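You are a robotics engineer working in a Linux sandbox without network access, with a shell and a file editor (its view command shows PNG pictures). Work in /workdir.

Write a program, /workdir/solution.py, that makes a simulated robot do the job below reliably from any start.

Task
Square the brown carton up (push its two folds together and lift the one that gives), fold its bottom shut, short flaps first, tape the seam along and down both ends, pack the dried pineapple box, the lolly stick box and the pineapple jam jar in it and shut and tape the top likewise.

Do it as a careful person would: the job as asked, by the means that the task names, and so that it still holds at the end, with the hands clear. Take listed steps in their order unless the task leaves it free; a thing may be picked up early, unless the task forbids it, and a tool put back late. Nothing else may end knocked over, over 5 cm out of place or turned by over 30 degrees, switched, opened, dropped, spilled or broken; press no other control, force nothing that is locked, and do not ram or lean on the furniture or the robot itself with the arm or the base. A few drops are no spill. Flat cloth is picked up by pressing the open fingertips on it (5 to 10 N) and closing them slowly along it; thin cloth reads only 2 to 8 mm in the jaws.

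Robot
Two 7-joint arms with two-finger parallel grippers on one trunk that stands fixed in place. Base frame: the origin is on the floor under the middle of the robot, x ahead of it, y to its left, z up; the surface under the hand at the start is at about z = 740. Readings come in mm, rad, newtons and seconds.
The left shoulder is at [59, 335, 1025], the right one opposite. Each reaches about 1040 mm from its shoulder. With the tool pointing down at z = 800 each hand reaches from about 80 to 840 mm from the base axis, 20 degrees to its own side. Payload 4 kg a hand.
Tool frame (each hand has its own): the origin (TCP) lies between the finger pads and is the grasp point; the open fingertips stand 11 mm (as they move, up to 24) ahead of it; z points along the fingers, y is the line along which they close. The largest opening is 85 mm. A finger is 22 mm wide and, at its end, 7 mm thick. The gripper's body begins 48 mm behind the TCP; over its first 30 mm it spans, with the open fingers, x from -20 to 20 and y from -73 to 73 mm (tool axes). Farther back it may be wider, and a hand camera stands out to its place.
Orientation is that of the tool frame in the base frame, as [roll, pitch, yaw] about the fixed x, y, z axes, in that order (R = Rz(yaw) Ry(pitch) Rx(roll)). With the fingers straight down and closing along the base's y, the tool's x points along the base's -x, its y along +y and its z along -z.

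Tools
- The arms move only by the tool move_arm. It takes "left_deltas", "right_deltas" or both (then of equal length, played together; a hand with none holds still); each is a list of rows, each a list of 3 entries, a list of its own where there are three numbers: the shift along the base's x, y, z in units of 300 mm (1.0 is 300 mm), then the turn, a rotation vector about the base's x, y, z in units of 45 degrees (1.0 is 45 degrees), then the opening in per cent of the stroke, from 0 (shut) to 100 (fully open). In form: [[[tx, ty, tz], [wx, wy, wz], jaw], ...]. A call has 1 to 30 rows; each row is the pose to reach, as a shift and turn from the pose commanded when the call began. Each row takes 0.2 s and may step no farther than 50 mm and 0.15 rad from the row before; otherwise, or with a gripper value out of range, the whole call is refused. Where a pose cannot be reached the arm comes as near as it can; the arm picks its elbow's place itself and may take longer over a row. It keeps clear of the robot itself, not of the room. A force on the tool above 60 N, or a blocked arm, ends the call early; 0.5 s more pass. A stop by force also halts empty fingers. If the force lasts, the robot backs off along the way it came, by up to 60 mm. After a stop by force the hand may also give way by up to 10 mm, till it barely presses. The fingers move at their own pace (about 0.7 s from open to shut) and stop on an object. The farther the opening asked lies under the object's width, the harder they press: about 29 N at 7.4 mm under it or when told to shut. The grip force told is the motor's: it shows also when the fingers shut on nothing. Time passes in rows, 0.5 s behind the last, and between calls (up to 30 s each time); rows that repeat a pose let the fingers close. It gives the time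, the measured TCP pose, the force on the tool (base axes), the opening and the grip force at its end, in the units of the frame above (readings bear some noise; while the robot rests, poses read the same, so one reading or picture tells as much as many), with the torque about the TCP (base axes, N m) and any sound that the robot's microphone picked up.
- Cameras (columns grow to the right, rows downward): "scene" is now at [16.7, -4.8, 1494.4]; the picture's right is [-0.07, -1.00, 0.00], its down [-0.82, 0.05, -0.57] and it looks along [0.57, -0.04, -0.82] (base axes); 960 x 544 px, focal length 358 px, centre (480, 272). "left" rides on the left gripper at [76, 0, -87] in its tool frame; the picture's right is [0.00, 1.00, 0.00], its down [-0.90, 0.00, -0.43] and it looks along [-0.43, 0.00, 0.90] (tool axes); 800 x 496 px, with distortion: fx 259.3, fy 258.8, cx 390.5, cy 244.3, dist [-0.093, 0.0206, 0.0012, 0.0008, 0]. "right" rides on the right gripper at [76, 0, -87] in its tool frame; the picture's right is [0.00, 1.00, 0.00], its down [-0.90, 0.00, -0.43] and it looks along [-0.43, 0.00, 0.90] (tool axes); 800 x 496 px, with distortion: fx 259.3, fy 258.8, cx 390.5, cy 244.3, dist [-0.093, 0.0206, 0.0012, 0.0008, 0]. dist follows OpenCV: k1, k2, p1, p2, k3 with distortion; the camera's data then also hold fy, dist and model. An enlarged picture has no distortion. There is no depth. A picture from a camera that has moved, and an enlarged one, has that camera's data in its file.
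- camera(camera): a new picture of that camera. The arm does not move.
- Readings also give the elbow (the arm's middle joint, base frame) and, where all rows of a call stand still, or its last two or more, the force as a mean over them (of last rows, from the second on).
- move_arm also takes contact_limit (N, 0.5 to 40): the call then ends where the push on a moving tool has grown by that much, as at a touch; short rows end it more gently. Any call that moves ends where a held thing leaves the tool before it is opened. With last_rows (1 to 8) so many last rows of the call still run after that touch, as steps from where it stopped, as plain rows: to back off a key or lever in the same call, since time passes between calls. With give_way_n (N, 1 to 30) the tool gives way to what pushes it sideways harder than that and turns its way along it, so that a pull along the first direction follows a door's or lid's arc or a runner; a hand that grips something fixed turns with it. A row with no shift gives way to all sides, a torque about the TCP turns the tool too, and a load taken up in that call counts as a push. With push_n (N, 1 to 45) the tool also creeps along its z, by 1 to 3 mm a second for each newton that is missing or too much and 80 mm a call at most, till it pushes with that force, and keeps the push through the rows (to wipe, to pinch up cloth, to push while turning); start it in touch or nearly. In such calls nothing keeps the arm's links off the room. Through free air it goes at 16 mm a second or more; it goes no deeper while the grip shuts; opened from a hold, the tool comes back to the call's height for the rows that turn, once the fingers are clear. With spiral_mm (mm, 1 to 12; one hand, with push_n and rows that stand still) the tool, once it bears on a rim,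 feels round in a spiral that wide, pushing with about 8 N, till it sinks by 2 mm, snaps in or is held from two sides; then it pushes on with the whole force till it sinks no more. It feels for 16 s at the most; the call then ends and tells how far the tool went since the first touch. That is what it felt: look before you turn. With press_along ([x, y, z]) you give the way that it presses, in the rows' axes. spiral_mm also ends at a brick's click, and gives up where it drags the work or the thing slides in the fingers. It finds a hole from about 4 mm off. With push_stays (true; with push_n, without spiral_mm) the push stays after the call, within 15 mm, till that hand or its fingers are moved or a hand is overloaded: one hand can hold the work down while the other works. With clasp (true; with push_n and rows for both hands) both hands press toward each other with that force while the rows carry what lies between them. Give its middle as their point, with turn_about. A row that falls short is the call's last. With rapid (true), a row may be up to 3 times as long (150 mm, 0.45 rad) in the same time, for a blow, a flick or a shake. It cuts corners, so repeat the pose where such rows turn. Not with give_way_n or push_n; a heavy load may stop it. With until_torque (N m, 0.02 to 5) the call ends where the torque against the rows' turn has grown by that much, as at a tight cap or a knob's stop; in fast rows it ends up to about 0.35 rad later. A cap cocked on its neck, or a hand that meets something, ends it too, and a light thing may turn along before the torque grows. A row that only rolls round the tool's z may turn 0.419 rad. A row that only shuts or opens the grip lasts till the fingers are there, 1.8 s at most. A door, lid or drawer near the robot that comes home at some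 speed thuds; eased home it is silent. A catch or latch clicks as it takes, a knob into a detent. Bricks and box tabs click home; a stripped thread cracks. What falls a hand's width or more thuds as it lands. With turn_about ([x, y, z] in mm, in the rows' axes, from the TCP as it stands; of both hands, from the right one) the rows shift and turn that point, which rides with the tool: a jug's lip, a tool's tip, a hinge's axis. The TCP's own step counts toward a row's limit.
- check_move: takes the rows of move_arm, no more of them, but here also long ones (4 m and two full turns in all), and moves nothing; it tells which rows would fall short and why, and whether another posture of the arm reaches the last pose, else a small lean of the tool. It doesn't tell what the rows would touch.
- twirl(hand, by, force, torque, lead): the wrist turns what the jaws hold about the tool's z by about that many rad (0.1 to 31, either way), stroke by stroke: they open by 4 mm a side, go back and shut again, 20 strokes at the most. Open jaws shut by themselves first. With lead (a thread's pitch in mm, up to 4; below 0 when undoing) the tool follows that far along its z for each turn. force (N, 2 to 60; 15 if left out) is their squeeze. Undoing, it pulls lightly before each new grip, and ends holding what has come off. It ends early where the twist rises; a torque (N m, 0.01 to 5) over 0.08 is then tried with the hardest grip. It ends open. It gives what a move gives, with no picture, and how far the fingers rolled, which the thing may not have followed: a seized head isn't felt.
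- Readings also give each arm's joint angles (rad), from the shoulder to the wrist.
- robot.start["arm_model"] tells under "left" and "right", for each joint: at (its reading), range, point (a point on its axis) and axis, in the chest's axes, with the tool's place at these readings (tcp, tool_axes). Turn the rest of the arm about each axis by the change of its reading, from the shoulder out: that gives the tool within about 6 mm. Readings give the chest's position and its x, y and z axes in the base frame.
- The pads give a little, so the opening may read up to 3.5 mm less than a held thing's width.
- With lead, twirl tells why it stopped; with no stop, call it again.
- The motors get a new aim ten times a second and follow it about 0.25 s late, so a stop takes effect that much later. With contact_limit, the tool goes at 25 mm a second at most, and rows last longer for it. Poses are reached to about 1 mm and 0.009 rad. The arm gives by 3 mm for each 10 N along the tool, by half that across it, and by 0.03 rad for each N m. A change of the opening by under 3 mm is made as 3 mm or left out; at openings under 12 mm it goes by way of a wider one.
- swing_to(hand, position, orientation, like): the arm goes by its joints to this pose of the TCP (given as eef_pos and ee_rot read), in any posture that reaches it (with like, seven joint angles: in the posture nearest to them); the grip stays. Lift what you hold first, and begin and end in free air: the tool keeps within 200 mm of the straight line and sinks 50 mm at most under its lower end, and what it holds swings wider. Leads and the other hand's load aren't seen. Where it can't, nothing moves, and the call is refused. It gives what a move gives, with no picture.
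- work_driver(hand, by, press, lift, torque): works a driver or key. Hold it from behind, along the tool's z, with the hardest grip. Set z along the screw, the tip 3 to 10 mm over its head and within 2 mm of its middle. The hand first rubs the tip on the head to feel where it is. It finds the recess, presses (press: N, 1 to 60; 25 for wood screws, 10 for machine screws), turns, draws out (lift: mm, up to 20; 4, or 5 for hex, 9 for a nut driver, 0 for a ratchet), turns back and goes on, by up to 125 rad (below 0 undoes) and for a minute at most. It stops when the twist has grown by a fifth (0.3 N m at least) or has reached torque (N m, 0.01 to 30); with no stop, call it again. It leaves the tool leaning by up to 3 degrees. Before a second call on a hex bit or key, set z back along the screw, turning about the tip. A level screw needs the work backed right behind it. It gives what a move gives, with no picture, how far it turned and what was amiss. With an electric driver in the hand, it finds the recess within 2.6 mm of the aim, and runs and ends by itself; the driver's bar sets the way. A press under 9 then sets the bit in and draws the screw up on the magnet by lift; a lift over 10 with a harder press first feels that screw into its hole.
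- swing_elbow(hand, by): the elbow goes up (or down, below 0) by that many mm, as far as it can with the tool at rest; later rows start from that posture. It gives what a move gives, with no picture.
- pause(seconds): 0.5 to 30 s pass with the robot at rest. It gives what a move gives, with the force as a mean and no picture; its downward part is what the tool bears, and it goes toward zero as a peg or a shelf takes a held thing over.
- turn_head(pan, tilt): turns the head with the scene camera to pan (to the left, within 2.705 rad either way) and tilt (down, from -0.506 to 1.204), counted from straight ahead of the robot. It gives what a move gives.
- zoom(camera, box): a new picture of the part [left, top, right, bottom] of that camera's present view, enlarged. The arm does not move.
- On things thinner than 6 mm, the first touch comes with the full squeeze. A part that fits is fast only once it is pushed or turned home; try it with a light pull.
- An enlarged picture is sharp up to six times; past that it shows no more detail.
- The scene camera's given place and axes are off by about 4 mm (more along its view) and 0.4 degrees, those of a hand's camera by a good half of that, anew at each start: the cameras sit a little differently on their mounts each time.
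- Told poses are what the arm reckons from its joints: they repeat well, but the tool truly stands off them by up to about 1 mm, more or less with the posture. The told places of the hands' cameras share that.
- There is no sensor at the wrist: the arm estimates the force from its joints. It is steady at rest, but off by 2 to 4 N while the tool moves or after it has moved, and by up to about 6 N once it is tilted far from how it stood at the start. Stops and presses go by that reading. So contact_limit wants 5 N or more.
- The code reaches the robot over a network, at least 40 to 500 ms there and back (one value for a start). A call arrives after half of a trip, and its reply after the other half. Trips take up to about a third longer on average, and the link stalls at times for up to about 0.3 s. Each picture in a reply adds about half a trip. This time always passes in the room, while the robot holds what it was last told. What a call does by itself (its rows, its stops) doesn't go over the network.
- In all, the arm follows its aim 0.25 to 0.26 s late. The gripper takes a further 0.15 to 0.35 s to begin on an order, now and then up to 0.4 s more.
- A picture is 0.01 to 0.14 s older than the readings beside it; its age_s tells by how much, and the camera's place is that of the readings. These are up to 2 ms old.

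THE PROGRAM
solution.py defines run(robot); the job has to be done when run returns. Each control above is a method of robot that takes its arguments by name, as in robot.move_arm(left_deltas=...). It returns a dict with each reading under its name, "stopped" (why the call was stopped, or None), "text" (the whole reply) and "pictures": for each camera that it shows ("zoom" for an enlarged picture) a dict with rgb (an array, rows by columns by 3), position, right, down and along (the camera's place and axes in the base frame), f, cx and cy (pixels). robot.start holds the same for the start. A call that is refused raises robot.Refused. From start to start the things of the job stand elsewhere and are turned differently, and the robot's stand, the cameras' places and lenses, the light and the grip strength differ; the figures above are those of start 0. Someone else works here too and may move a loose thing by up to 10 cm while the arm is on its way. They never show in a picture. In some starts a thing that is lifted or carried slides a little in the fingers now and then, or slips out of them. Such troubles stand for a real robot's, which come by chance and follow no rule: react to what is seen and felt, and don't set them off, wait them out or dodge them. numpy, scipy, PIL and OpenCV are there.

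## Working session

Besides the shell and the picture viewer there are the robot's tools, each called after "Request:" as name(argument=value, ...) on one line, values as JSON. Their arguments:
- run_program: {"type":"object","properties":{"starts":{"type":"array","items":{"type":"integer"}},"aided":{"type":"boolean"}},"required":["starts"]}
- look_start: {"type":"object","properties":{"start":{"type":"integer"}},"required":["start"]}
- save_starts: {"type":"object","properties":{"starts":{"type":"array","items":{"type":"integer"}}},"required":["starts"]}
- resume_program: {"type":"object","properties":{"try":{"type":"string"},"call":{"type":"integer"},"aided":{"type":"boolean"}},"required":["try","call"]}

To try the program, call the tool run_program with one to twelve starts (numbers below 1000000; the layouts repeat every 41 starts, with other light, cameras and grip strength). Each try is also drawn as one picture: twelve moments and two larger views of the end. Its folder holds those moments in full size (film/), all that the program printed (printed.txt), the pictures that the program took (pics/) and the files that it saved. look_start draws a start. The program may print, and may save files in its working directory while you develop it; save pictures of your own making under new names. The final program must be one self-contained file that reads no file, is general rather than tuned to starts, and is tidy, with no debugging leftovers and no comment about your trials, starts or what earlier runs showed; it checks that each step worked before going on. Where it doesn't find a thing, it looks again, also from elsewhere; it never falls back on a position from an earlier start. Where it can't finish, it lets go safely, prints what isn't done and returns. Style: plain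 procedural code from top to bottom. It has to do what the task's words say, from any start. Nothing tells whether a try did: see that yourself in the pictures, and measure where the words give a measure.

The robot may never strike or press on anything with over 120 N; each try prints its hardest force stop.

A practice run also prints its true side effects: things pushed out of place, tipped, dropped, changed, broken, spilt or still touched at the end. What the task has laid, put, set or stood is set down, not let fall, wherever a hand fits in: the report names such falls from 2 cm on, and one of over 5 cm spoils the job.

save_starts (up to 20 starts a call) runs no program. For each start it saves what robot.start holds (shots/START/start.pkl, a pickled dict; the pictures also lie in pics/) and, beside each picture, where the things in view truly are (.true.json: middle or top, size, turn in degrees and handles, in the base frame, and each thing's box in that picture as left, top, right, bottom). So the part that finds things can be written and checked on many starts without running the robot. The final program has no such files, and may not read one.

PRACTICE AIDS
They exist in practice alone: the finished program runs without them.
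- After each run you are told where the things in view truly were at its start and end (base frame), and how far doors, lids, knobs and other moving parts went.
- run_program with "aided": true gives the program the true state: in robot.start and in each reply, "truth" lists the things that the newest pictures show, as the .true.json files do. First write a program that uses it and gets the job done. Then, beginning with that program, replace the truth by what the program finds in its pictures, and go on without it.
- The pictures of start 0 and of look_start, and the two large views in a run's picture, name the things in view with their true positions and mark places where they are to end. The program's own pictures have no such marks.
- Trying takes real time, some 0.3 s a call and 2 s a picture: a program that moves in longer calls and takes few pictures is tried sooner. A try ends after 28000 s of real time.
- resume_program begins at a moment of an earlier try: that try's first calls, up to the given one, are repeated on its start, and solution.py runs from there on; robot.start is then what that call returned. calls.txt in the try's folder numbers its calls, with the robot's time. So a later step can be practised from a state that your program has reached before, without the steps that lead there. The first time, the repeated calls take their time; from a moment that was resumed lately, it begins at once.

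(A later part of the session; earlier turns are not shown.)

View /tmp/m.png

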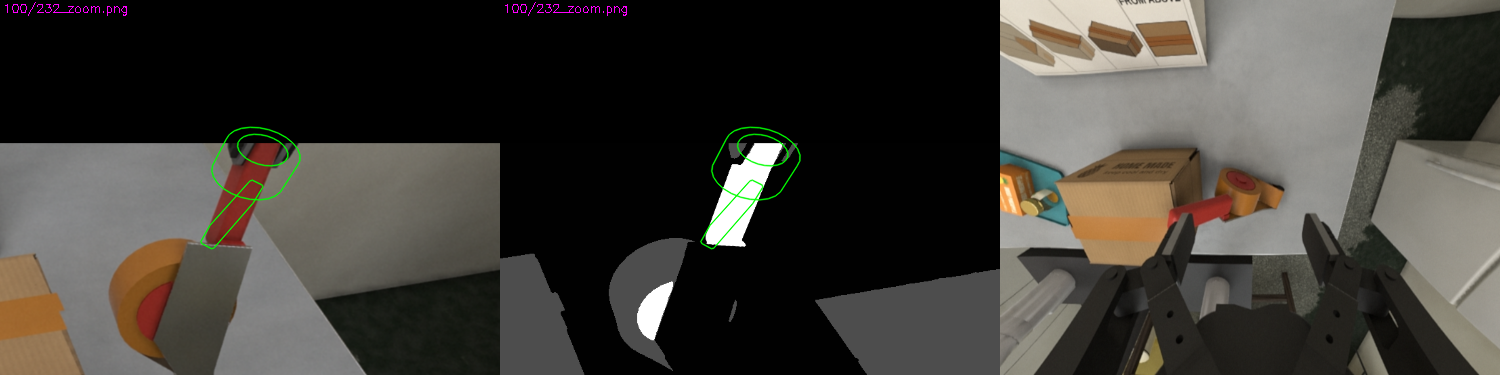

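```bash
cd /workdir && wc -l src/*.py && cat src/a_base.py
```

```text
  259 src/a_base.py
  408 src/b_see.py
  596 src/c_job.py
 1263 total
"""Square up a flat carton, tape its bottom, pack three goods in it and tape its top.

Lengths are in mm and angles in degrees, in the base frame. A pose is a tuple
(position, axes, opening). The carton's own axes are ex (along its length, to the
robot's right) and ey (across it, away from the robot).
"""
import itertools
import math
import re

import cv2
import numpy as np
from scipy.optimize import minimize
from scipy.spatial.transform import Rotation

UP, AHEAD, RIGHT = np.array([[0., 0, 1], [1, 0, 0], [0, -1, 0]])
HANDS = {'left': -1, 'right': 1}
TABLE = 740.
FULL_SQUEEZE = 7.4  # so far under a thing's width the fingers press with all their force
REST_JOINTS = np.array([-.3, .2, 0, 1.45, 0, 1.49, 0])

# The carton: outer half sizes, the flaps' hinges from the middle of the walls, its card.
HALF_LONG, HALF_WIDE, HALF_HIGH = 113.5, 83.5, 50.
SHORT_HINGE, LONG_HINGE = (112., 44.), (82., 48.)
FLAP, CARD = 82., 3.5

# The tape gun, along its length (u), to its left (v) and up (w) as it lies on the table.
GUN_HEIGHT, GUN_GRIP, GUN_NOSE = 29., np.array([-104., -16, 0]), 150.
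GUN_HANG = 113.  # the angle from the tool's x to the gun's length while taping
ROLLER, ROLLER_RADIUS = np.array([142., -50, 0]), 12.

PINEAPPLE, LOLLY, JAR = 'dried pineapple box', 'lolly stick box', 'pineapple jam jar'
SIZES = {PINEAPPLE: (120, 52, 40), LOLLY: (125, 45, 30), JAR: (52, 52, 60)}
# The steps of the search for each in x, y and yaw, and the likeness it has from close by.
SEARCH = {PINEAPPLE: ((25, 25, 20), .15), LOLLY: ((25, 25, 20), .15), JAR: ((15, 15), .75)}

# Colours: hue, how far the hue may differ, least saturation.
COLOURS = {'card': (31, 13, .22), 'orange': (29, 11, .48), 'red': (0, 14, .22),
           'gold': (45, 7, .25), 'blue': (216, 18, .25), 'teal': (184, 14, .2)}

state = {}


class Hitch(Exception):
    """A step went wrong; it can be tried again after a new look."""


def verify(done, doubt):
    """Have a step done again while it doesn't look done, twice at most; after that, go on and say so."""
    if not done and state['attempt'] < 2:
        raise Hitch(doubt)
    if not done:
        print(f'Going on, though it looks as if {doubt}')


# ---------------------------------------------------------------- geometry

def sin(angle):
    return math.sin(math.radians(angle))


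def cos(angle):
    return math.cos(math.radians(angle))


def unit(vector):
    return np.asarray(vector, float) / np.linalg.norm(vector)


def turn(axis, angle):
    return cv2.Rodrigues(unit(axis) * math.radians(angle))[0]


def heading(yaw):
    return np.array([cos(yaw), sin(yaw), 0])


def yaw_of(vector):
    return math.degrees(math.atan2(vector[1], vector[0]))


def wrap(angle, period=360):
    return (angle + period / 2) % period - period / 2


def level(point, height):
    return np.array([point[0], point[1], height], float)


def frame(z, x):
    """Axes with the given z and with x as near to the given one as can be."""
    z = unit(z)
    x = unit(x - z * (x @ z))
    return np.column_stack([x, np.cross(z, x), z])


def leaning(toward, angle):
    """The direction of the fingers of a hand that leans over toward a side."""
    return -toward * sin(angle) - UP * cos(angle)


def lead(opening):
    """How far the fingertips stand ahead of the TCP."""
    return math.sqrt(57 ** 2 - (opening / 2 - 5.8) ** 2) - 32.7


def tips_at(spot, z, x, opening, push):
    """The pose in which the fingertips, pushing along `push`, touch a spot."""
    axes = frame(z, x)
    side = np.clip(4 * push @ axes, -1, 1)
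    corner = [11 * side[0], 0 if opening else 6.5 * side[1], lead(opening)]
    return spot - axes @ corner, axes, opening


def shifted(pose, shift):
    return (pose[0] + shift,) + tuple(pose[1:])


def opened(pose, opening):
    return pose[0], pose[1], opening


def carried(pose, old, new, rotation):
    """A pose that rides with a thing which turns about `old` and goes to `new`."""
    return new + rotation @ (pose[0] - old), rotation @ pose[1], pose[2]


# ---------------------------------------------------------------- motion

def reading(hand, name):
    return np.array(state['reply'][f'{hand}_{name}'], float)


def measured(hand):
    return reading(hand, 'eef_pos'), Rotation.from_euler('xyz', reading(hand, 'ee_rot')).as_matrix()


def aim(hand):
    return state['aim'][hand]


def take_stock(hand):
    """Make the hand's measured pose its aim, as the robot does after a stop."""
    state['aim'][hand] = measured(hand) + (aim(hand)[2],)


def spread(ways, step, twist):
    """Cut the hands' ways into equally many rows of limited length and turn."""
    rows = {hand: [aim(hand)] for hand in ways}
    for k in range(max(map(len, ways.values()))):
        legs, count = {}, 1
        for hand, way in ways.items():
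            start, end = rows[hand][-1], way[min(k, len(way) - 1)]
            shift, vector = end[0] - start[0], Rotation.from_matrix(end[1] @ start[1].T).as_rotvec()
            legs[hand] = start, shift, vector, end[2]
            count = max(count, math.ceil(np.linalg.norm(shift) / step),
                        math.ceil(math.degrees(np.linalg.norm(vector)) / twist))
        for hand, (start, shift, vector, opening) in legs.items():
            rows[hand] += [(start[0] + shift * t, Rotation.from_rotvec(vector * t).as_matrix() @ start[1], opening)
                           for t in np.arange(1, count + 1) / count]
    return {hand: rows[hand][1:] for hand in ways}


def move(left=None, right=None, step=40, twist=7.5, touch=None, holding=False):
    """Lead the hands through a pose or a list of poses each.

    With `touch` (N) the move ends at a contact, and True is returned. With `holding`,
    the loss of the held thing is a hitch.
    """
    ways = {hand: way if isinstance(way, list) else [way]
            for hand, way in (('left', left), ('right', right)) if way is not None}
    rows = spread(ways, step, twist)
    while all(rows.values()):
        order = {'contact_limit': touch} if touch else {}
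        for hand in rows:
            position, axes, _ = aim(hand)
            order[hand + '_deltas'] = [
                [((p - position) / 300).tolist(),
                 (Rotation.from_matrix(a @ axes.T).as_rotvec() * 4 / math.pi).tolist(), opening / .85]
                for p, a, opening in rows[hand][:30]]
        reply = state['reply'] = state['robot'].move_arm(**order)
        state['rips'] += len(re.findall(r'\brip\b', reply['text']))
        trouble = reply['stopped'] or ('out of reach' if 'out of reach' in reply['text'] else '')
        row = re.search(r'row (\d+)', reply['stopped'] or reply['text']) if trouble else None
        done = int(row.group(1)) if row else 30
        for hand in rows:
            state['aim'][hand] = rows[hand][:done][-1]
            rows[hand] = rows[hand][done:] or ([aim(hand)] if trouble else [])
        if not trouble:
            continue
        for hand in HANDS:
            take_stock(hand)
        if 'as much as was asked' in trouble:
            return True
        if 'held thing' not in trouble or holding:
            raise Hitch(trouble.split(';')[0])
        rows = spread(rows, 45, 8)
    return False


def grip(hand, opening):
    """Set the fingers with the arm at rest, and tell how wide they end."""
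    move(**{hand: opened(aim(hand), opening)})
    return float(reading(hand, 'opening'))


def wait(seconds):
    state['reply'] = state['robot'].pause(seconds=seconds)


def approach(step=40, holding=False, **poses):
    """Move through free air, and take out what offset earlier stops have left."""
    move(step=step, holding=holding, **poses)
    for hand in poses:
        goal = aim(hand)
        if np.linalg.norm(measured(hand)[0] - goal[0]) > 3.5:
            take_stock(hand)
            move(holding=holding, **{hand: goal})


def tool_pose(hand, joints):
    """Where the tool is at these joint angles, by the arm's model."""
    model = state['arm_model'][hand]
    position, axes = np.array(model['tcp'], float), np.array(model['tool_axes'], float).T
    for k in reversed(range(7)):
        rotation = turn(model['axis'][k], math.degrees(joints[k] - model['at'][k]))
        position, axes = model['point'][k] + rotation @ (position - model['point'][k]), rotation @ axes
    chest = np.array(state['reply']['chest axes']).T
    return state['reply']['chest position'] + chest @ position, chest @ axes


def take_posture(hand, joints):
    """Bring the arm to a posture by its joints, in stages that keep the tool's way short."""
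    start = reading(hand, 'joint angles')
    count = math.ceil(np.abs(joints - start).max() / .9)
    for t in np.arange(1, count + 1) / count:
        stage = start + (joints - start) * t
        position, axes = tool_pose(hand, stage)
        try:
            state['reply'] = state['robot'].swing_to(
                hand=hand, position=position.tolist(), like=stage.tolist(),
                orientation=Rotation.from_matrix(axes).as_euler('xyz').tolist())
        except state['robot'].Refused:
            continue
        take_stock(hand)
    if np.abs(joints - reading(hand, 'joint angles')).max() > 1:
        raise Hitch(f'the {hand} arm did not come to its posture')


def rest(*hands):
    """Take raised hands aside, out of the head's view of the table, fingers down."""
    plain = {hand: tool_pose(hand, REST_JOINTS) + (aim(hand)[2],) for hand in hands
             if np.abs(reading(hand, 'joint angles') - REST_JOINTS)[4:].max() < 2}
    if plain:
        move(**plain)
    for hand in hands:
        if np.abs(reading(hand, 'joint angles') - REST_JOINTS).max() > .35:
            take_posture(hand, REST_JOINTS)
        take_stock(hand)
```

```bash
cd /workdir && cat src/b_see.py
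```

```text
# ---------------------------------------------------------------- pictures

def project(picture, points):
    view = (np.asarray(points, float) - picture['position']) @ picture['axes']
    return picture['centre'] + picture['f'] * view[..., :2] / np.maximum(view[..., 2:], 10)


def sample(picture, points):
    """The pixels at those of the points that are in the picture."""
    spots = project(picture, points).reshape(-1, 2).round().astype(int)
    spots = spots[((spots >= 0) & (spots < picture['pixels'].shape[1::-1])).all(1)]
    return picture['pixels'][spots[:, 1], spots[:, 0]]


def develop(raw, camera):
    """Straighten a picture, balance its colours on the grey table, and turn them to hue, saturation and value."""
    f, centre, rgb = raw['f'], np.array([raw['cx'], raw['cy']]), np.asarray(raw['rgb'])
    if 'dist' in raw:
        lens = np.array([[f, 0, centre[0]], [0, raw['fy'], centre[1]], [0, 0, 1]])
        f, centre = 2 * f, 2 * centre
        straight = np.array([[f, 0, centre[0]], [0, f, centre[1]], [0, 0, 1]])
        size = 2 * rgb.shape[1], 2 * rgb.shape[0]
        maps = cv2.initUndistortRectifyMap(lens, np.array(raw['dist'], float), None, straight, size, cv2.CV_32FC1)
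        rgb = cv2.remap(rgb, *maps, cv2.INTER_LINEAR)
    rgb = cv2.GaussianBlur(rgb.astype(np.float32) / 255, (0, 0), 1)
    axes = np.column_stack([raw['right'], raw['down'], raw['along']])
    shift, rotation = state['mounts'][camera]
    picture = dict(position=raw['position'] + axes @ shift, axes=rotation @ axes, f=f, centre=centre, pixels=rgb)
    grey = sample(picture, np.mgrid[300:750:10, -750:400:10, TABLE:TABLE + 1].T)
    grey = grey[(grey.max(1) < .97) & (grey.min(1) > np.maximum(.25, .7 * grey.max(1)))]
    if len(grey) > 30:
        rgb /= np.median(grey / grey.mean(1, keepdims=True), axis=0)
    picture['pixels'] = cv2.cvtColor(rgb, cv2.COLOR_RGB2HSV)
    return picture


def photo(camera):
    return develop(state['robot'].camera(camera=camera)['pictures'][camera], camera)


def zoom_on(spot, reach):
    """An enlarged picture from the head of what lies within `reach` to the left and right of a spot."""
    view = state['view']
    size = np.array(view['pixels'].shape[1::-1])
    distance = (spot - view['position']) @ view['axes'][:, 2]
    half = size * min(view['f'] * reach / distance / size[0], .5)
    middle = np.clip(project(view, spot), half, size - half)
    box = np.r_[middle - half, middle + half].round().astype(int).tolist()
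    return develop(state['robot'].zoom(camera='scene', box=box)['pictures']['zoom'], 'scene')


def photo_from_above(hand, spot, height):
    """Bring a hand's camera to a height over a spot, or as near as the arm reaches, and take a picture."""
    shoulder = np.array([59., -335 * HANDS[hand], 0])
    way = level(spot - AHEAD * 45 - shoulder, 0)
    pose = level(shoulder + unit(way) * np.clip(np.linalg.norm(way), 280, 590), height - 87), frame(-UP, AHEAD), 85
    approach(**{hand: [(level(pose[0], max(pose[0][2], aim(hand)[0][2])),) + pose[1:], pose]})
    return photo(hand)


def outline(picture, points):
    return cv2.convexHull(project(picture, points).astype(np.float32))[:, 0]


def likeness(picture, colour):
    """A map that is 1 on a colour, -1 on the table and the tray, and -0.4 on what may hide the colour.

    Card in the shade looks orange, so the map of that colour is 0 on the carton.
    """
    hue, saturation, value = cv2.split(picture['pixels'])

    def share(name):
        middle, width, least = COLOURS[name]
        return (np.abs(wrap(hue - middle)) < width) * (value > .06) * np.clip((saturation - least) / .12 + .5, 0, 1)

    other = -.4 - .6 * np.maximum((saturation < .25) * (value > .22), share('teal'))
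    shares = (other + share(colour) * (1 - other)).astype(np.float32)
    if colour == 'orange':
        (points, _), = carton_model()[0](*state['seen']['carton'][:3])
        cv2.fillConvexPoly(shares, outline(picture, points).astype(np.int32), 0)
    return shares


def overlap(picture, maps, parts):
    """The likeness summed within the outlines of convex parts, listed from back to front, and their area."""
    outlines = [outline(picture, points) for points, _ in parts]
    corners, size = np.vstack(outlines), picture['pixels'].shape[1::-1]
    low, high = np.clip([corners.min(0) - 1, corners.max(0) + 2], 0, size).astype(int)
    sums = np.zeros(2)
    if (high <= low).any():
        return sums
    canvas = np.zeros((high - low)[::-1], np.uint8)
    for k, corners in enumerate(outlines):
        cv2.fillConvexPoly(canvas, ((corners - low) * 16).round().astype(np.int32), k + 1, shift=4)
    for k, (_, colour) in enumerate(parts):
        if colour:
            mask = (canvas == k + 1).view(np.uint8)
            mean = cv2.mean(maps[colour][low[1]:high[1], low[0]:high[0]], mask)[0]
            sums += cv2.countNonZero(mask) * np.array([mean, 1])
    return sums


def fit(views, guesses, spans, steps):
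    """Search round one or more guesses for the figures with which a shape lies best on its colours.

    `views` are pairs of a picture and the shape in it. Gives the figures and the mean
    likeness within the shape, or -1 if much of it is out of the first picture.
    """
    guesses = np.atleast_2d(guesses)
    maps = [{colour: likeness(picture, colour) for colour in {colour for _, colour in shape(*guesses[0])} if colour}
            for picture, shape in views]
    weights = np.array([(picture['position'][2] - TABLE) / picture['f'] for picture, _ in views]) ** 2

    def sums(figures):
        return weights @ [overlap(picture, colours, shape(*figures)) for (picture, shape), colours in zip(views, maps)]

    def misfit(figures):
        return -sums(figures)[0]

    def descend(guess):
        ranges = [middle + step * np.arange(-(span // step), span // step + 1)
                  for middle, span, step in zip(guess, spans, steps)]
        figures = np.array(min(itertools.product(*ranges), key=misfit), float)
        for scale in (.6, -.25, .1):
            simplex = figures + np.vstack([np.zeros(len(figures)), np.diag(steps) * scale])
            figures = minimize(misfit, figures, method='Nelder-Mead',
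                               options=dict(initial_simplex=simplex, xatol=.1, fatol=np.inf)).x
        return figures

    best = min(map(descend, guesses), key=misfit)
    total, area = sums(best)
    picture, shape = views[0]
    points = np.vstack([points for points, _ in shape(*best)])
    return best, total / area if area and len(sample(picture, points)) > .6 * len(points) else -1


# ---------------------------------------------------------------- the shapes of things

def block(*limits):
    return np.array(list(itertools.product(*limits)), float)


def drum(x, y, radius, heights):
    return np.array([[x + radius * cos(a), y + radius * sin(a), z] for a in range(0, 360, 15) for z in heights])


def bevelled(x, y, z):
    return np.vstack([block(*([x, y, z] + np.outer(1 - .7 * row, [3.6, -3.6]))) for row in np.eye(3)])


def placed(parts, position, axes):
    return [(position + points @ axes.T, colour) for points, colour in parts]


def standing(parts, height=TABLE):
    """The shape of a thing on the table, as a function of its x, y and yaw."""
    return lambda x, y, yaw=0: placed(parts, np.array([x, y, height]), turn(UP, yaw))


def tube(x, y, yaw, angle=2):
    """The carton with all flaps open, lying on a long wall with its short walls raised by an angle."""
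    rise, out = 160 * np.array([cos(angle), sin(angle)]), CARD * np.array([-sin(angle), cos(angle)])
    left, right = np.array([[-108 - rise[0] / 2, CARD], [108 - rise[0] / 2, CARD]])
    long = [left - [0, CARD], right - [0, CARD], left + rise + [0, CARD], right + rise + [0, CARD]]
    short = [left + out, left + rise + out, right - out, right + rise - out]
    points = [[a, side * end, z] for walls, end in ((long, 128), (short, 124)) for a, z in walls for side in (-1, 1)]
    return standing([(np.array(points), 'card')])(x, y, yaw)


def height_at(roll, shut):
    """The height of the carton's middle when it is rolled about its length and touches the table."""
    ends = [HALF_HIGH if shut > end else LONG_HINGE[1] + FLAP - 1 for end in (0, 1)]
    return TABLE + HALF_WIDE * abs(cos(roll)) + max(ends[1] * sin(roll), -ends[0] * sin(roll))


def carton_shape(roll, shut, flaps):
    """The squared carton, rolled about its length, with so many ends shut and the last one's flaps at an angle."""
    points = []
    for end, side in enumerate((-1, 1)):
        angle = 0 if shut <= end else flaps if shut == end + 1 else 90
        across, along = LONG_HINGE[0] - 80 * sin(angle), LONG_HINGE[1] + 80 * cos(angle)
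        points += [block((-108, 108), (-83, 83), [side * 49]), block((-108, 108), (-across, across), [side * along]),
                   block((-113, 113), (-78, 78), [side * (45 if angle else 124)])]
    return standing([(np.vstack(points) @ turn(AHEAD, -90 - roll).T, 'card')], height_at(roll, shut))


def good_shape(name, floor=TABLE + 4):
    length, width, height = SIZES[name]
    if name == JAR:
        return standing([(drum(0, 0, 21.5, [height]), 'gold')], floor)
    points = block((-length / 2, length / 2), (-width / 2, width / 2), (0, height))
    return standing([(points, 'orange' if name == PINEAPPLE else 'blue')], floor)


def hang_of(angle, u, w):
    """Where the right hand's TCP is on the gun, and the hand's axes in the gun's, when it hangs at an angle."""
    return np.array([u, GUN_GRIP[1], w]), frame([sin(angle), 0, -cos(angle)], np.array([cos(angle), 0, sin(angle)]))


def attitude(yaw, pitch=0, roll=0):
    return turn(UP, yaw) @ turn(RIGHT, pitch) @ turn(AHEAD, roll)


def resting_gun(x, y, floor, *angles):
    """The middle and the axes of the gun, from the place of its grip, the height it rests on and its attitude."""
    axes = attitude(*angles)
    return level([x, y, 0] - axes @ GUN_GRIP, max(floor, TABLE) - (GUN_HULL @ axes[2]).min()), axes


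def fallen_gun(eye):
    """The shape of the resting gun as it is seen from a point."""
    def shape(*figures):
        centre, axes = resting_gun(*figures)
        return placed(WHOLE_GUN if (eye - centre) @ axes[:, 2] > 0 else WHOLE_GUN[::-1], centre, axes)
    return shape


HANDLE, ROLL, HUB = bevelled((-153, -22), (-27, -5), (-19, 19)), drum(38, 9, 53.5, (-24, 24.5)), drum(38, 9, 36, [25])
PLATE = np.array([[u, v, -28] for u, v in ((-40, 23), (67, 23), (146, -49), (138, -57), (-40, -33))])
WHOLE_GUN = [(PLATE, None), (HUB * [1, 1, -1], 'red'), (HANDLE, 'red'), (drum(*ROLLER[:2], 12, (-24, 24)), 'orange'),
             (ROLL, 'orange'), (HUB, 'red')]
GUN_HULL = np.vstack([points for points, _ in WHOLE_GUN] + [drum(38, 9, 12, [GUN_HEIGHT])])
RED_BAR = standing([(block((-55, 55), (-9, 9), (-9, 9)), 'red')], TABLE + GUN_HEIGHT)
LYING_GUN = standing([(HANDLE, 'red'), (ROLL, None), (HUB, 'red')], TABLE + GUN_HEIGHT)
HELD_GUN = [(ROLL, 'orange'), (HUB, 'red'), (HANDLE, 'red')]
TRAY = standing([(block((-88, 88), (-128, 128), (0, 11)), 'teal')])


# ---------------------------------------------------------------- finding things

def seek(name, shape, steps, least, reach, hand, yaw_span=90, region=(480, -150, 240, 640)):
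    """Find a thing where it was last, else anywhere on the table, else from a free hand above the table.

    Gives its figures: x, y and, with more steps, its yaw and opening angle. `least` is the likeness it needs.
    """
    count, last = len(steps), state['seen'].get(name)

    def anywhere(picture):
        return fit([(picture, shape)], [*region[:2], -90, 45][:count], (*region[2:], yaw_span, 45), steps)

    for view in ['last'] * (last is not None) + ['head'] + [hand] * (hand in HANDS and hand not in state['held']):
        if view == hand:
            picture = photo_from_above(hand, level((620, -300 * HANDS[hand]) if last is None else last, 0), 1190)
            figures, quality = anywhere(picture)
            rest(hand)
        else:
            guess = last[:count] if view == 'last' else anywhere(photo('scene'))[0]
            picture = zoom_on(level(guess, TABLE + 60), reach)
            figures, quality = fit([(picture, shape)], guess, np.multiply(steps, (2, 2, 1, 1)[:count]), steps)
        if quality > least:
            state['seen'][name], state['picture'] = figures, picture
            return figures
    raise Hitch(f'the {name} is not to be found')


def find_tray_edge():
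    _, y, yaw = seek('tray', TRAY, (40, 40, 30), 0, 420, 'left')
    return y - 90 * abs(sin(yaw)) - 130 * abs(cos(yaw))


def spot_fallen_gun():
    """Find the gun's handle, look at it from above as well, and try on it all the ways the gun may lie."""
    state['seen'].pop('gun', None)
    guess = seek('gun', RED_BAR, (20, 20, 20), .25, 400, 'right')
    pictures = [photo_from_above('right', level(guess, 0) + AHEAD * 40, 1150), state['picture']]
    x, y, yaw = fit([(pictures[0], RED_BAR)], guess, (160, 160, 90), (20, 20, 20))[0]
    ray = np.array([x, y, TABLE + GUN_HEIGHT]) - pictures[0]['position']
    guesses = [(*([x, y] + ray[:2] / ray[2] * (floor - TABLE)), floor, yaw + end, 0, roll)
               for floor in (TABLE, state['carton']['centre'][2] + HALF_HIGH)
               for end in (0, 180) for roll in (0, 90, 180, 270)]
    figures, quality = fit([(picture, fallen_gun(picture['position'])) for picture in pictures],
                           guesses, (30, 30, 0, 0, 15, 0), (15, 15, 5, 10, 15, 30))
    if quality < .3:
        raise Hitch('it is not clear how the gun lies')
    return resting_gun(*figures)


def spot_gun():
    """The gun's middle and axes."""
    try:
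        figures = seek('gun', LYING_GUN, (25, 25, 20), .6, 400, None, 180)
    except Hitch:
        return spot_fallen_gun()
    return level(figures, TABLE + GUN_HEIGHT), attitude(figures[2])


def spot_good(name):
    figures = seek(name, good_shape(name), SEARCH[name][0], .15, 300, 'left',
                   region=(*state['seen']['tray'][:2], 200, 225))
    return level(figures, TABLE + 4 + SIZES[name][2] / 2), 90 if name == JAR else -45 + wrap(figures[2] + 45, 180)


def look_closer(hand, shape, centre, yaw, steps, least):
    """The middle and yaw of a thing below a hand, moved or not; the given ones where glare hides its colour."""
    figures, quality = fit([(photo(hand), shape)], [*centre[:2], yaw][:len(steps)], (120, 120, 40), steps)
    return (level(figures, centre[2]), [*figures, yaw][2]) if quality > least else (centre, yaw)


def measure_hang():
    """See how the gun hangs in the right hand, and give the angle."""
    position, axes = measured('right')

    def shape(*figures):
        offset, rotation = hang_of(*figures)
        return placed(HELD_GUN, position - axes @ rotation.T @ offset, axes @ rotation.T)

    figures, quality = fit([(photo('right'), shape)], (85, -122, 0), (48, 24, 10), (6, 12, 10))
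    if quality < .45:
        raise Hitch('the gun does not hang in the fingers')
    state['held']['right'] = hang_of(*figures)
    return figures[0]


def carton_model():
    """The carton's shape as it should be by now, and the steps of the search for it."""
    carton = state['carton']
    if carton['roll'] == 0:
        return tube, (40, 40, 20, 20) if carton['angle'] > 10 else (40, 40, 15)
    return carton_shape(carton['roll'], carton['shut'], carton['flaps']), (30, 30, 15)


def find_carton():
    """Look at the carton, and note its middle, its yaw and, while it is being squared, the angle of its walls."""
    carton = state['carton']
    figures = seek('carton', *carton_model(), .65, 450, 'left')
    middle = -45 if carton['roll'] in (90, 270) else -90
    figures[2] = middle + wrap(figures[2] - middle, 180)
    carton.update(centre=level(figures, height_at(carton['roll'], carton['shut'])), yaw=figures[2],
                  angle=[*figures, carton['angle']][3])
    return carton


def expect_carton(centre, yaw, **changes):
    state['carton'].update(changes)
    state['seen']['carton'] = np.array([centre[0], centre[1], yaw, state['carton']['angle']])


def check_unmoved():
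    """With the hands on their way to the carton, make sure that it still is where it was seen."""
    shape, steps = carton_model()
    before = state['seen']['carton']
    view = zoom_on(level(before, TABLE + 60), 450), lambda x, y, yaw: shape(x, y, yaw, *before[3:])
    figures, quality = fit([view], before[:3], (90, 90, 15), (30, 30, 15))
    if quality > .5 and np.linalg.norm((figures - before[:3]) * [1, 1, 1.5]) > 11:
        raise Hitch('the carton has been moved')


def tint(picture, along, across, heights):
    """The median hue, saturation and value of a patch of the carton, given in its axes from its middle."""
    carton = state['carton']
    pixels = sample(picture, carton['centre'] + block(along, across, heights) @ turn(UP, carton['yaw']).T)
    return np.median(pixels, axis=0) if len(pixels) else np.zeros(3)


def lit(across, height):
    """Whether a strip along the top of the carton last seen is bright, as card is that faces up."""
    along = range(-80, 81, 5)
    wall = tint(state['picture'], along, [-HALF_WIDE], np.arange(755, 825, 5) - state['carton']['centre'][2])
    return tint(state['picture'], along, [across], [height])[2] > 1.4 * wall[2]


def taped(picture, along, heights):
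    """Whether a patch of the carton is more saturated on both sides of the seam's line than farther out."""
    card = tint(picture, along, (-52, -46, -40, 40, 46, 52), heights)[1]
    return all(tint(picture, along, side * np.arange(6, 18, 3), heights)[1] > card + .06 for side in (-1, 1))


def seam_taped(pictures, spots, height=HALF_HIGH):
    return all(any(taped(picture, spot + np.arange(-8, 9, 4), [height]) for picture in pictures) for spot in spots)


def calibrate_hand(hand, picture):
    """Find how a hand's camera sits on its mount, from the outlines of the open fingertips."""
    position, axes = measured(hand)
    brightness = np.sqrt(cv2.GaussianBlur(picture['pixels'][..., 2], (0, 0), 1))
    shifts = np.mgrid[-8:8.1:.5, -8:8.1:.5, -8:8.1:1].reshape(3, -1).T
    outline = np.array([[9.8, 48, 9.5], [9.8, 42.5, 9.5], [-12, 42.5, 9.5], [-12, 42.5, -2]])
    contrast = 0
    for side in (-1, 1):
        corners = position + outline * [1, side, 1] @ axes.T
        for start, end in zip(corners, corners[1:]):
            across = unit(project(picture, end) - project(picture, start))[::-1] * [-2 * side, 2 * side]
            spots = project(picture, np.linspace(start, end, 10)[1:-1] - (shifts @ picture['axes'].T)[:, None])
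            outer, inner = (cv2.remap(brightness, (spots + k * across).astype(np.float32), None, cv2.INTER_LINEAR)
                            for k in (1, -1))
            contrast += np.sqrt(np.maximum(outer - inner, 0)).mean(1)
    shift = shifts[contrast.argmax()]
    state['mounts'][hand] = state['mounts'][hand][0] + shift, np.eye(3)
    picture['position'] += picture['axes'] @ shift


def calibrate():
    """Set the hands' cameras right by their fingertips, and the head's by what they see of the flat carton."""
    guess = state['seen']['carton'][:3]
    approach(**{hand: (level(guess, TABLE + 215) + RIGHT * side * 125, frame(-UP, AHEAD), 85)
                for hand, side in HANDS.items()})
    pictures = [photo(hand) for hand in HANDS]
    for hand, picture in zip(HANDS, pictures):
        calibrate_hand(hand, picture)
    pictures.append(zoom_on(level(guess, TABLE), 450))
    left, right, head = (level(fit([(picture, tube)], guess, (0, 0, 0), (20, 20, 8))[0], TABLE) for picture in pictures)
    if np.linalg.norm(left - right) > 10 or np.linalg.norm(head - level(guess, TABLE)) > 8:
        raise Hitch('the cameras disagree about the flat carton')
    told, true = (unit(spot - pictures[2]['position']) for spot in (head, (left + right) / 2))
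    state['mounts']['scene'] = np.zeros(3), cv2.Rodrigues(np.cross(told, true))[0] @ state['mounts']['scene'][1]
    return (left + right) / 2
```

```bash
cd /workdir && sed -n 1,330p src/c_job.py
```

```text
# ---------------------------------------------------------------- the tape gun

def side_up(axes):
    """1 if the gun lies with its hub up, -1 if with its plate up, and 0 if it stands on an edge."""
    return round(.7 * axes[2, 2])


def gun_grip(centre, axes, opening):
    """The pose in which the right hand takes the gun by its handle.

    The hand's x runs to the nose of a gun with its hub up, and the other way if its plate is up,
    as far as the wrist allows.
    """
    side = side_up(axes)
    x = axes[:, 0] * (side or 1)
    x = -x if abs(yaw_of(x)) > 90 + 30 * abs(side) else x
    z = -frame(x, UP)[:, 0]
    return centre + axes @ GUN_GRIP - z * (18 if side else 4), frame(z, x), opening


def seize_gun(centre, axes):
    """Shut the right hand on the handle of the gun where it was spotted; gives its middle and axes."""
    for _ in range(3 if axes[2, 2] == 1 else 0):
        approach(right=shifted(gun_grip(centre, axes, 60), axes[:, 0] * 45 + UP * 150))
        before, (centre, yaw) = centre, look_closer('right', LYING_GUN, centre, yaw_of(axes[:, 0]), (20, 20, 13), .6)
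        axes = attitude(yaw)
        if np.linalg.norm(centre - before) < 20:
            break
    pose = gun_grip(centre, axes, 60 if side_up(axes) else 75)
    above = [shifted(pose, pose[1][:, 2] * -height) for height in (150, 55)]
    approach(right=above, step=25)
    if move(right=pose, step=8, touch=12) and aim('right')[0][2] > pose[0][2] + 5:
        raise Hitch('the fingers met the gun on their way down')
    if not 18 < grip('right', 0) < 44:
        raise Hitch("the gun's handle is not between the fingers")
    if not state['gun taken']:
        state.update({'gun home': (centre, axes), 'gun taken': True})
    return centre, axes


def slide_gun(centre, goal, yaw):
    """Slide the seized gun's middle to a goal, round the outside of the carton, and turn the hand to a yaw."""
    pose, goal = aim('right'), level(goal, centre[2])
    angle = yaw - yaw_of(pose[1][:, 0])
    ends = [spot + RIGHT * (spot[1] - min(centre[1], goal[1])) for spot in (centre, goal)]
    way = [(ends[0], 0)] + [(ends[1], angle * t) for t in np.linspace(0, 1, 2 + int(abs(angle) / 30))] + [(goal, angle)]
    move(right=[carried(pose, centre, spot, turn(UP, a)) for spot, a in way], step=15, twist=3, holding=True)
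    state['seen']['gun'] = np.array([goal[0], goal[1], yaw])


def leave_gun():
    grip('right', 60)
    state['held'].pop('right', None)
    move(right=shifted(aim('right'), UP * 200))


def tip_gun_over(toward):
    """Lean the seized gun, which stands on an edge, until it falls flat toward a side."""
    pose = level(aim('right')[0], TABLE + 75), frame(-UP, AHEAD), 0
    foot = level(pose[0] + toward * GUN_HEIGHT, TABLE)
    move(right=[carried(pose, foot, foot, turn(np.cross(UP, toward), a)) for a in (0, 15, 30, 45)], step=8, twist=3)
    grip('right', 85)
    move(right=shifted(aim('right'), aim('right')[1][:, 2] * -70), step=10)


def clear_gun_away():
    """Bring the gun to lie at its parking place with its hub up, if it has fallen or lies in the carton's way."""
    for _ in range(5):
        centre, axes = spot_gun()
        if side_up(axes) > 0 and axes[0, 0] > .6 and centre[1] < state['park'][1] + 20:
            return
        centre, axes = seize_gun(centre, axes)
        hand = aim('right')[1]
        side, yaw = side_up(axes) if reading('right', 'opening') < 30 else 0, yaw_of(hand[:, 0])
        backward = side * axes[:, 0] @ hand[:, 0] < 0
        slide_gun(centre, state['park'] + AHEAD * 50, math.copysign(100, yaw) if backward else 0)
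        if not side:
            tip_gun_over(-RIGHT * np.sign(axes[:, 2] @ hand[:, 1]))
        else:
            flat = level(aim('right')[0], TABLE + GUN_HEIGHT + 14), frame(-UP, aim('right')[1][:, 0]), 0
            move(right=flat, step=8, twist=4, touch=12)
        if side < 0 and not backward:
            hang_gun(side)
            lay_gun()
        else:
            leave_gun()
        rest('right')
    raise Hitch('the gun does not come to lie at its parking place')


def put_gun_back():
    find_carton()
    clear_gun_away()
    home, home_axes = state['gun home']
    for _ in range(3):
        centre, axes = spot_gun()
        if np.linalg.norm(centre - home) < 25 and axes[:, 0] @ home_axes[:, 0] > cos(12):
            return
        slide_gun(seize_gun(centre, axes)[0], home, yaw_of(home_axes[:, 0]))
        leave_gun()
        rest('right')
    raise Hitch('the gun is not back in its place')


def hang_gun(side):
    """Lift the seized gun and let it swing nose down in an eased grip, the hand leaning back from it."""
    start, axes, _ = aim('right')
    width, strength = reading('right', 'opening'), reading('right', 'grip_force')
    force, tilt = 13, 34
    eased = width - FULL_SQUEEZE * force / strength
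    grip('right', eased)
    state['held']['right'] = hang_of(GUN_HANG, -125, -8)
    nose = level(start + AHEAD * side * (GUN_NOSE - GUN_GRIP[0]), TABLE)
    arc = [(nose + turn(RIGHT, -side * a) @ (start - nose), axes, eased) for a in range(10, 61, 10)]
    high = level(arc[-1][0], 1060)
    move(right=arc + [(high, axes, eased)], step=15, holding=True)
    for _ in range(4):
        move(right=(high, turn(RIGHT, tilt) @ axes, eased), twist=3, holding=True)
        grip('right', 0)
        hang = measure_hang()
        if hang > GUN_HANG - 5:
            return
        if hang < 85:
            force -= 2
        tilt += min(GUN_HANG - hang, 12)
        eased = width - FULL_SQUEEZE * force / strength
        grip('right', eased)
    grip('right', 0)
    raise Hitch('the gun does not swing down in the fingers')


def gun_pose(spot, axes, point=ROLLER):
    """The right hand's pose that brings a point of the held gun to a spot."""
    offset, rotation = state['held']['right']
    return spot + axes @ (offset - point), axes @ rotation, 0


def roller_at(spot, ex, slope):
    """The pose for taping along ex, with the gun standing at a slope to that direction."""
    u, w = -ex * cos(slope) - UP * sin(slope), np.cross(UP, ex)
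    return gun_pose(spot, np.column_stack([u, np.cross(w, u), w]))


def lay_gun():
    """Set the gun's nose on its parking place and lower the handle."""
    nose = np.array([GUN_NOSE, 0, -GUN_HEIGHT])
    spot = level(state['park'] + AHEAD * GUN_NOSE, TABLE)
    steep = gun_pose(spot, turn(RIGHT, -68), nose)
    move(right=[shifted(steep, UP * 130), shifted(steep, UP * 15)], step=25, twist=5, holding=True)
    tilt = math.degrees(math.asin(steep[1][0, 2]))
    arc = [(gun_pose(spot, turn(RIGHT, -a), nose)[0], frame(leaning(-AHEAD, tilt * max(a - 8, 0) / 60), AHEAD), 0)
           for a in (60, 50, 40, 30, 20, 8)]
    move(right=arc, step=12, twist=3)
    move(right=(level(arc[-1][0], TABLE + GUN_HEIGHT + 2), arc[-1][1], 0), step=2, touch=7)
    leave_gun()


# ---------------------------------------------------------------- squaring and turning the carton

def align_flat():
    """Drag the flat carton with two fingertips until it lies straight before the robot."""
    goal = level(state['station'] + RIGHT * 47 + AHEAD * 10, TABLE)
    for _ in range(4):
        carton = find_carton()
        centre, yaw = level(carton['centre'], TABLE), carton['yaw']
        if np.linalg.norm(centre - goal) < 15 and abs(yaw + 90) < 5:
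            return
        ex = heading(yaw)
        poses = {hand: tips_at(centre + ex * side * 120 + UP * 4.5, -UP, np.cross(UP, ex), 0, -UP)
                 for hand, side in HANDS.items()}
        approach(**{hand: [shifted(pose, UP * 150), shifted(pose, UP * 25)] for hand, pose in poses.items()})
        move(step=5, **poses)
        turns = np.linspace(0, -90 - yaw, 5)
        move(step=10, twist=2, **{hand: [carried(pose, centre, goal, turn(UP, a)) for a in turns]
                                  for hand, pose in poses.items()})
        expect_carton(goal, -90)
        move(step=25, **{hand: shifted(aim(hand), UP * 150) for hand in HANDS})
        rest(*HANDS)
    raise Hitch('the flat carton does not stay where it is dragged')


def fold_poses(fold, ex, angle, squeeze=None):
    """Both hands' poses while the carton opens to an angle, from flat with its left fold at `fold`.

    The left finger pushes the fold that stays on the table. The right hand's outer finger
    pushes the other fold and lifts it; at the end its inner finger presses on the top.
    """
    if squeeze is None:
        squeeze = np.interp(angle, [12, 20, 30, 40, 50, 60, 90], [16, 12, 6, 3, 2, 1, 1])
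    fold = fold + ex * 115 * (1 - max(cos(angle), 0))
    lean = np.interp(angle, [68, 90], [0, 40])
    height = 1.2 + 22 * sin(lean)
    face = (height * cos(angle) - CARD) / sin(angle) if angle > 60 else -CARD * sin(angle)
    left = tips_at(fold + ex * (face + squeeze) + UP * height, leaning(-ex, lean), -ex, 0, ex)

    opening = np.interp(angle, [45, 80], [85, 45])
    lean = np.interp(angle, [12, 40, 68, 80, 110, 135], [9, 14, 28, 33, 33, 16])
    depth = np.interp(angle, [12, 40, 80, 100, 110], [1.5, 8, 15, 17, 21.5])
    wall, normal = ex * cos(angle) + UP * sin(angle), ex * sin(angle) - UP * cos(angle)
    corner = fold + ex * 220 + UP * CARD + wall * 160
    half = (ex * cos(lean) - UP * sin(lean)) * opening / 2
    if angle < 20:
        spot = corner - UP * depth - ex * squeeze - half
    elif angle < 70:
        bulge = CARD * sin(angle) - (depth - CARD * cos(angle)) * sin(lean) / cos(lean)
        spot = corner - UP * depth + ex * (bulge - squeeze) - half
    elif angle <= 110:
        spot = corner + normal * CARD - wall * depth - ex * squeeze - half
    else:
        spot = corner + UP * 3 - ex * 30 + half
    return left, tips_at(spot, leaning(ex, lean), -np.cross(UP, ex), opening, UP * 0)


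def square_up():
    """Push the two folds together, lift the one that gives, and bend it past square."""
    carton = find_carton()
    if carton['angle'] > 65:
        return
    if carton['angle'] <= 10:
        align_flat()
        carton.update(centre=calibrate(), angle=2)
        state['seen']['carton'][:2] = carton['centre'][:2]
    start, ex = carton['angle'], heading(carton['yaw'])
    fold = level(carton['centre'], TABLE) - ex * (225 - 35 * cos(start))

    def open_through(angles, step):
        poses = [fold_poses(fold, ex, max(angle, start)) for angle in angles]
        move([pair[0] for pair in poses], [pair[1] for pair in poses], step)

    left, right = fold_poses(fold, ex, start, squeeze=-9)
    half_way = shifted((right[0], frame(-UP, ex), 85), UP * 220)
    approach(left=[shifted(left, UP * 220), shifted(left, UP * 100), shifted(left, UP * 15)],
             right=[half_way, shifted(right, UP * 100), shifted(right, UP * 15)])
    check_unmoved()
    if move(left, right, step=4, touch=12):
        raise Hitch('a finger came down on the carton')
    expect_carton(fold + ex * 220, carton['yaw'], angle=80)
    open_through([2, 4, 8, 12], 3)
    open_through([16, 20, 25, 30, 35, 40], 6)
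    open_through([50, 60, 68, 72, 76, 80, 85, 90, 95, 100, 105, 110], 9)
    left = shifted(aim('left'), -ex * 20 + UP * 10)
    away = shifted(left, UP * 90 - left[1][:, 2] * 130)
    move(left=[left, away, shifted(away, UP * 100)], step=25)
    bends = [fold_poses(fold, ex, angle)[1] for angle in np.linspace(110, 131, 6)]
    move(right=bends, step=10)
    wait(3)
    free = fold_poses(fold, ex, 105)[1]
    move(right=bends[::-1] + [free, shifted(free, UP * 20 + ex * 15), shifted(free, UP * 50 + ex * 40)], step=10)
    move(right=[shifted(free, UP * 150 + ex * 80), (free[0] + UP * 190 + ex * 120, frame(-UP, ex), 60)])
    rest(*HANDS)
    if find_carton()['angle'] < 65:
        raise Hitch('the carton has not stayed square')


def clasp_poses(centre, axis, reaches, inward, leans, cameras):
    """Both hands' open fingertips on two opposite walls; the cameras stand out to one side."""
    return {hand: tips_at(centre + axis * side * reach, inward * cos(lean) - axis * side * sin(lean),
                          axis * cameras, 60, -axis * side)
            for (hand, side), reach, lean in zip(HANDS.items(), reaches, leans)}


def tip_over(roll):
    """Clasp the carton by its short walls and give it a quarter turn about its length, to `roll`."""
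    carton = find_carton()
    if carton['roll'] == roll:
        return
    centre, ex, skew = carton['centre'], heading(carton['yaw']), 160 * cos(carton['angle'])
    hold = centre - np.cross(UP, ex) * (18 if roll == 270 else 0)
    goal = state['station'] + RIGHT * (30 if roll == 180 else 0)

    def clasp(*reach):
        return clasp_poses(hold, ex, HALF_LONG + np.array(reach), turn(ex, 46) @ -UP, (32, 52), -1)

    near = clasp(18, 22 + skew * .7)
    approach(**{hand: [shifted(pose, UP * 130), shifted(pose, UP * 50)] for hand, pose in near.items()})
    check_unmoved()
    if move(step=10, touch=12, **near):
        raise Hitch('a hand came down on the carton')
    move(step=8, **clasp(-3, skew * .6))
    poses = clasp(-6, -6)
    move(step=4, **poses)
    way = []
    for share, clear in [(0, 12)] + [(t, 14) for t in np.linspace(.1, 1, 10)] + [(1, -1)]:
        height = height_at(roll - 90 + 90 * share, carton['shut']) + clear
        way.append((level(centre + (goal - centre) * share, height),
                    turn(UP, (-90 - carton['yaw']) * share) @ turn(ex, -90 * share)))
    move(step=12, twist=4, **{hand: [carried(pose, centre, *stage) for stage in way] for hand, pose in poses.items()})
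    angle = carton['angle']
    expect_carton(goal, -90, roll=roll, angle=90)
    move(step=8, **{hand: shifted(aim(hand), RIGHT * side * 22 + UP * 5) for hand, side in HANDS.items()})
    move(**{hand: shifted(aim(hand), RIGHT * side * 30 + UP * 140) for hand, side in HANDS.items()})
    rest(*HANDS)
    find_carton()
    if seam_taped([state['picture']], (-55, 55), HALF_WIDE) if roll == 180 else lit(35, LONG_HINGE[1] + FLAP):
        expect_carton(goal, -90, roll=roll - 90, angle=angle)
        raise Hitch('the carton did not turn over')


def swivel(yaw):
    """Clasp the carton from the left and right, and turn it on the table to this yaw at the station."""
    carton = find_carton()
    centre = carton['centre']
    bearing = -90 + wrap(carton['yaw'] + 90, 90)
    lengthwise = abs(wrap(carton['yaw'] - bearing, 180)) < 45
    reach, angle = HALF_LONG if lengthwise else HALF_WIDE, (yaw - carton['yaw'] + 45) % 180 - 45

    def clasp(gap):
        return clasp_poses(centre + UP * 12, heading(bearing), [reach + gap] * 2, -UP, (22, 22), 1)

    approach(**{hand: [shifted(pose, UP * 170), shifted(pose, UP * 60)] for hand, pose in clasp(25).items()})
    check_unmoved()
    if move(step=10, touch=12, **clasp(18)):
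        raise Hitch('a hand came down on the carton')
    move(step=5, **clasp(-6))
    goal = level(state['station'], centre[2])
    way = [(centre + (goal - centre) * t, turn(UP, angle * t)) for t in np.linspace(0, 1, 10)]
    move(step=12, twist=4, **{hand: [carried(pose, centre, *stage) for stage in way]
                              for hand, pose in clasp(-6).items()})
    expect_carton(goal, carton['yaw'] + angle)
    move(step=10, **{hand: carried(pose, centre, *way[-1]) for hand, pose in clasp(18).items()})
    move(**{hand: shifted(aim(hand), UP * 120) for hand in HANDS})
    rest(*HANDS)


def straight_carton():
    """Look at the carton, and bring it back to the station if it has come to stand elsewhere."""
    for _ in range(3):
        carton = find_carton()
```

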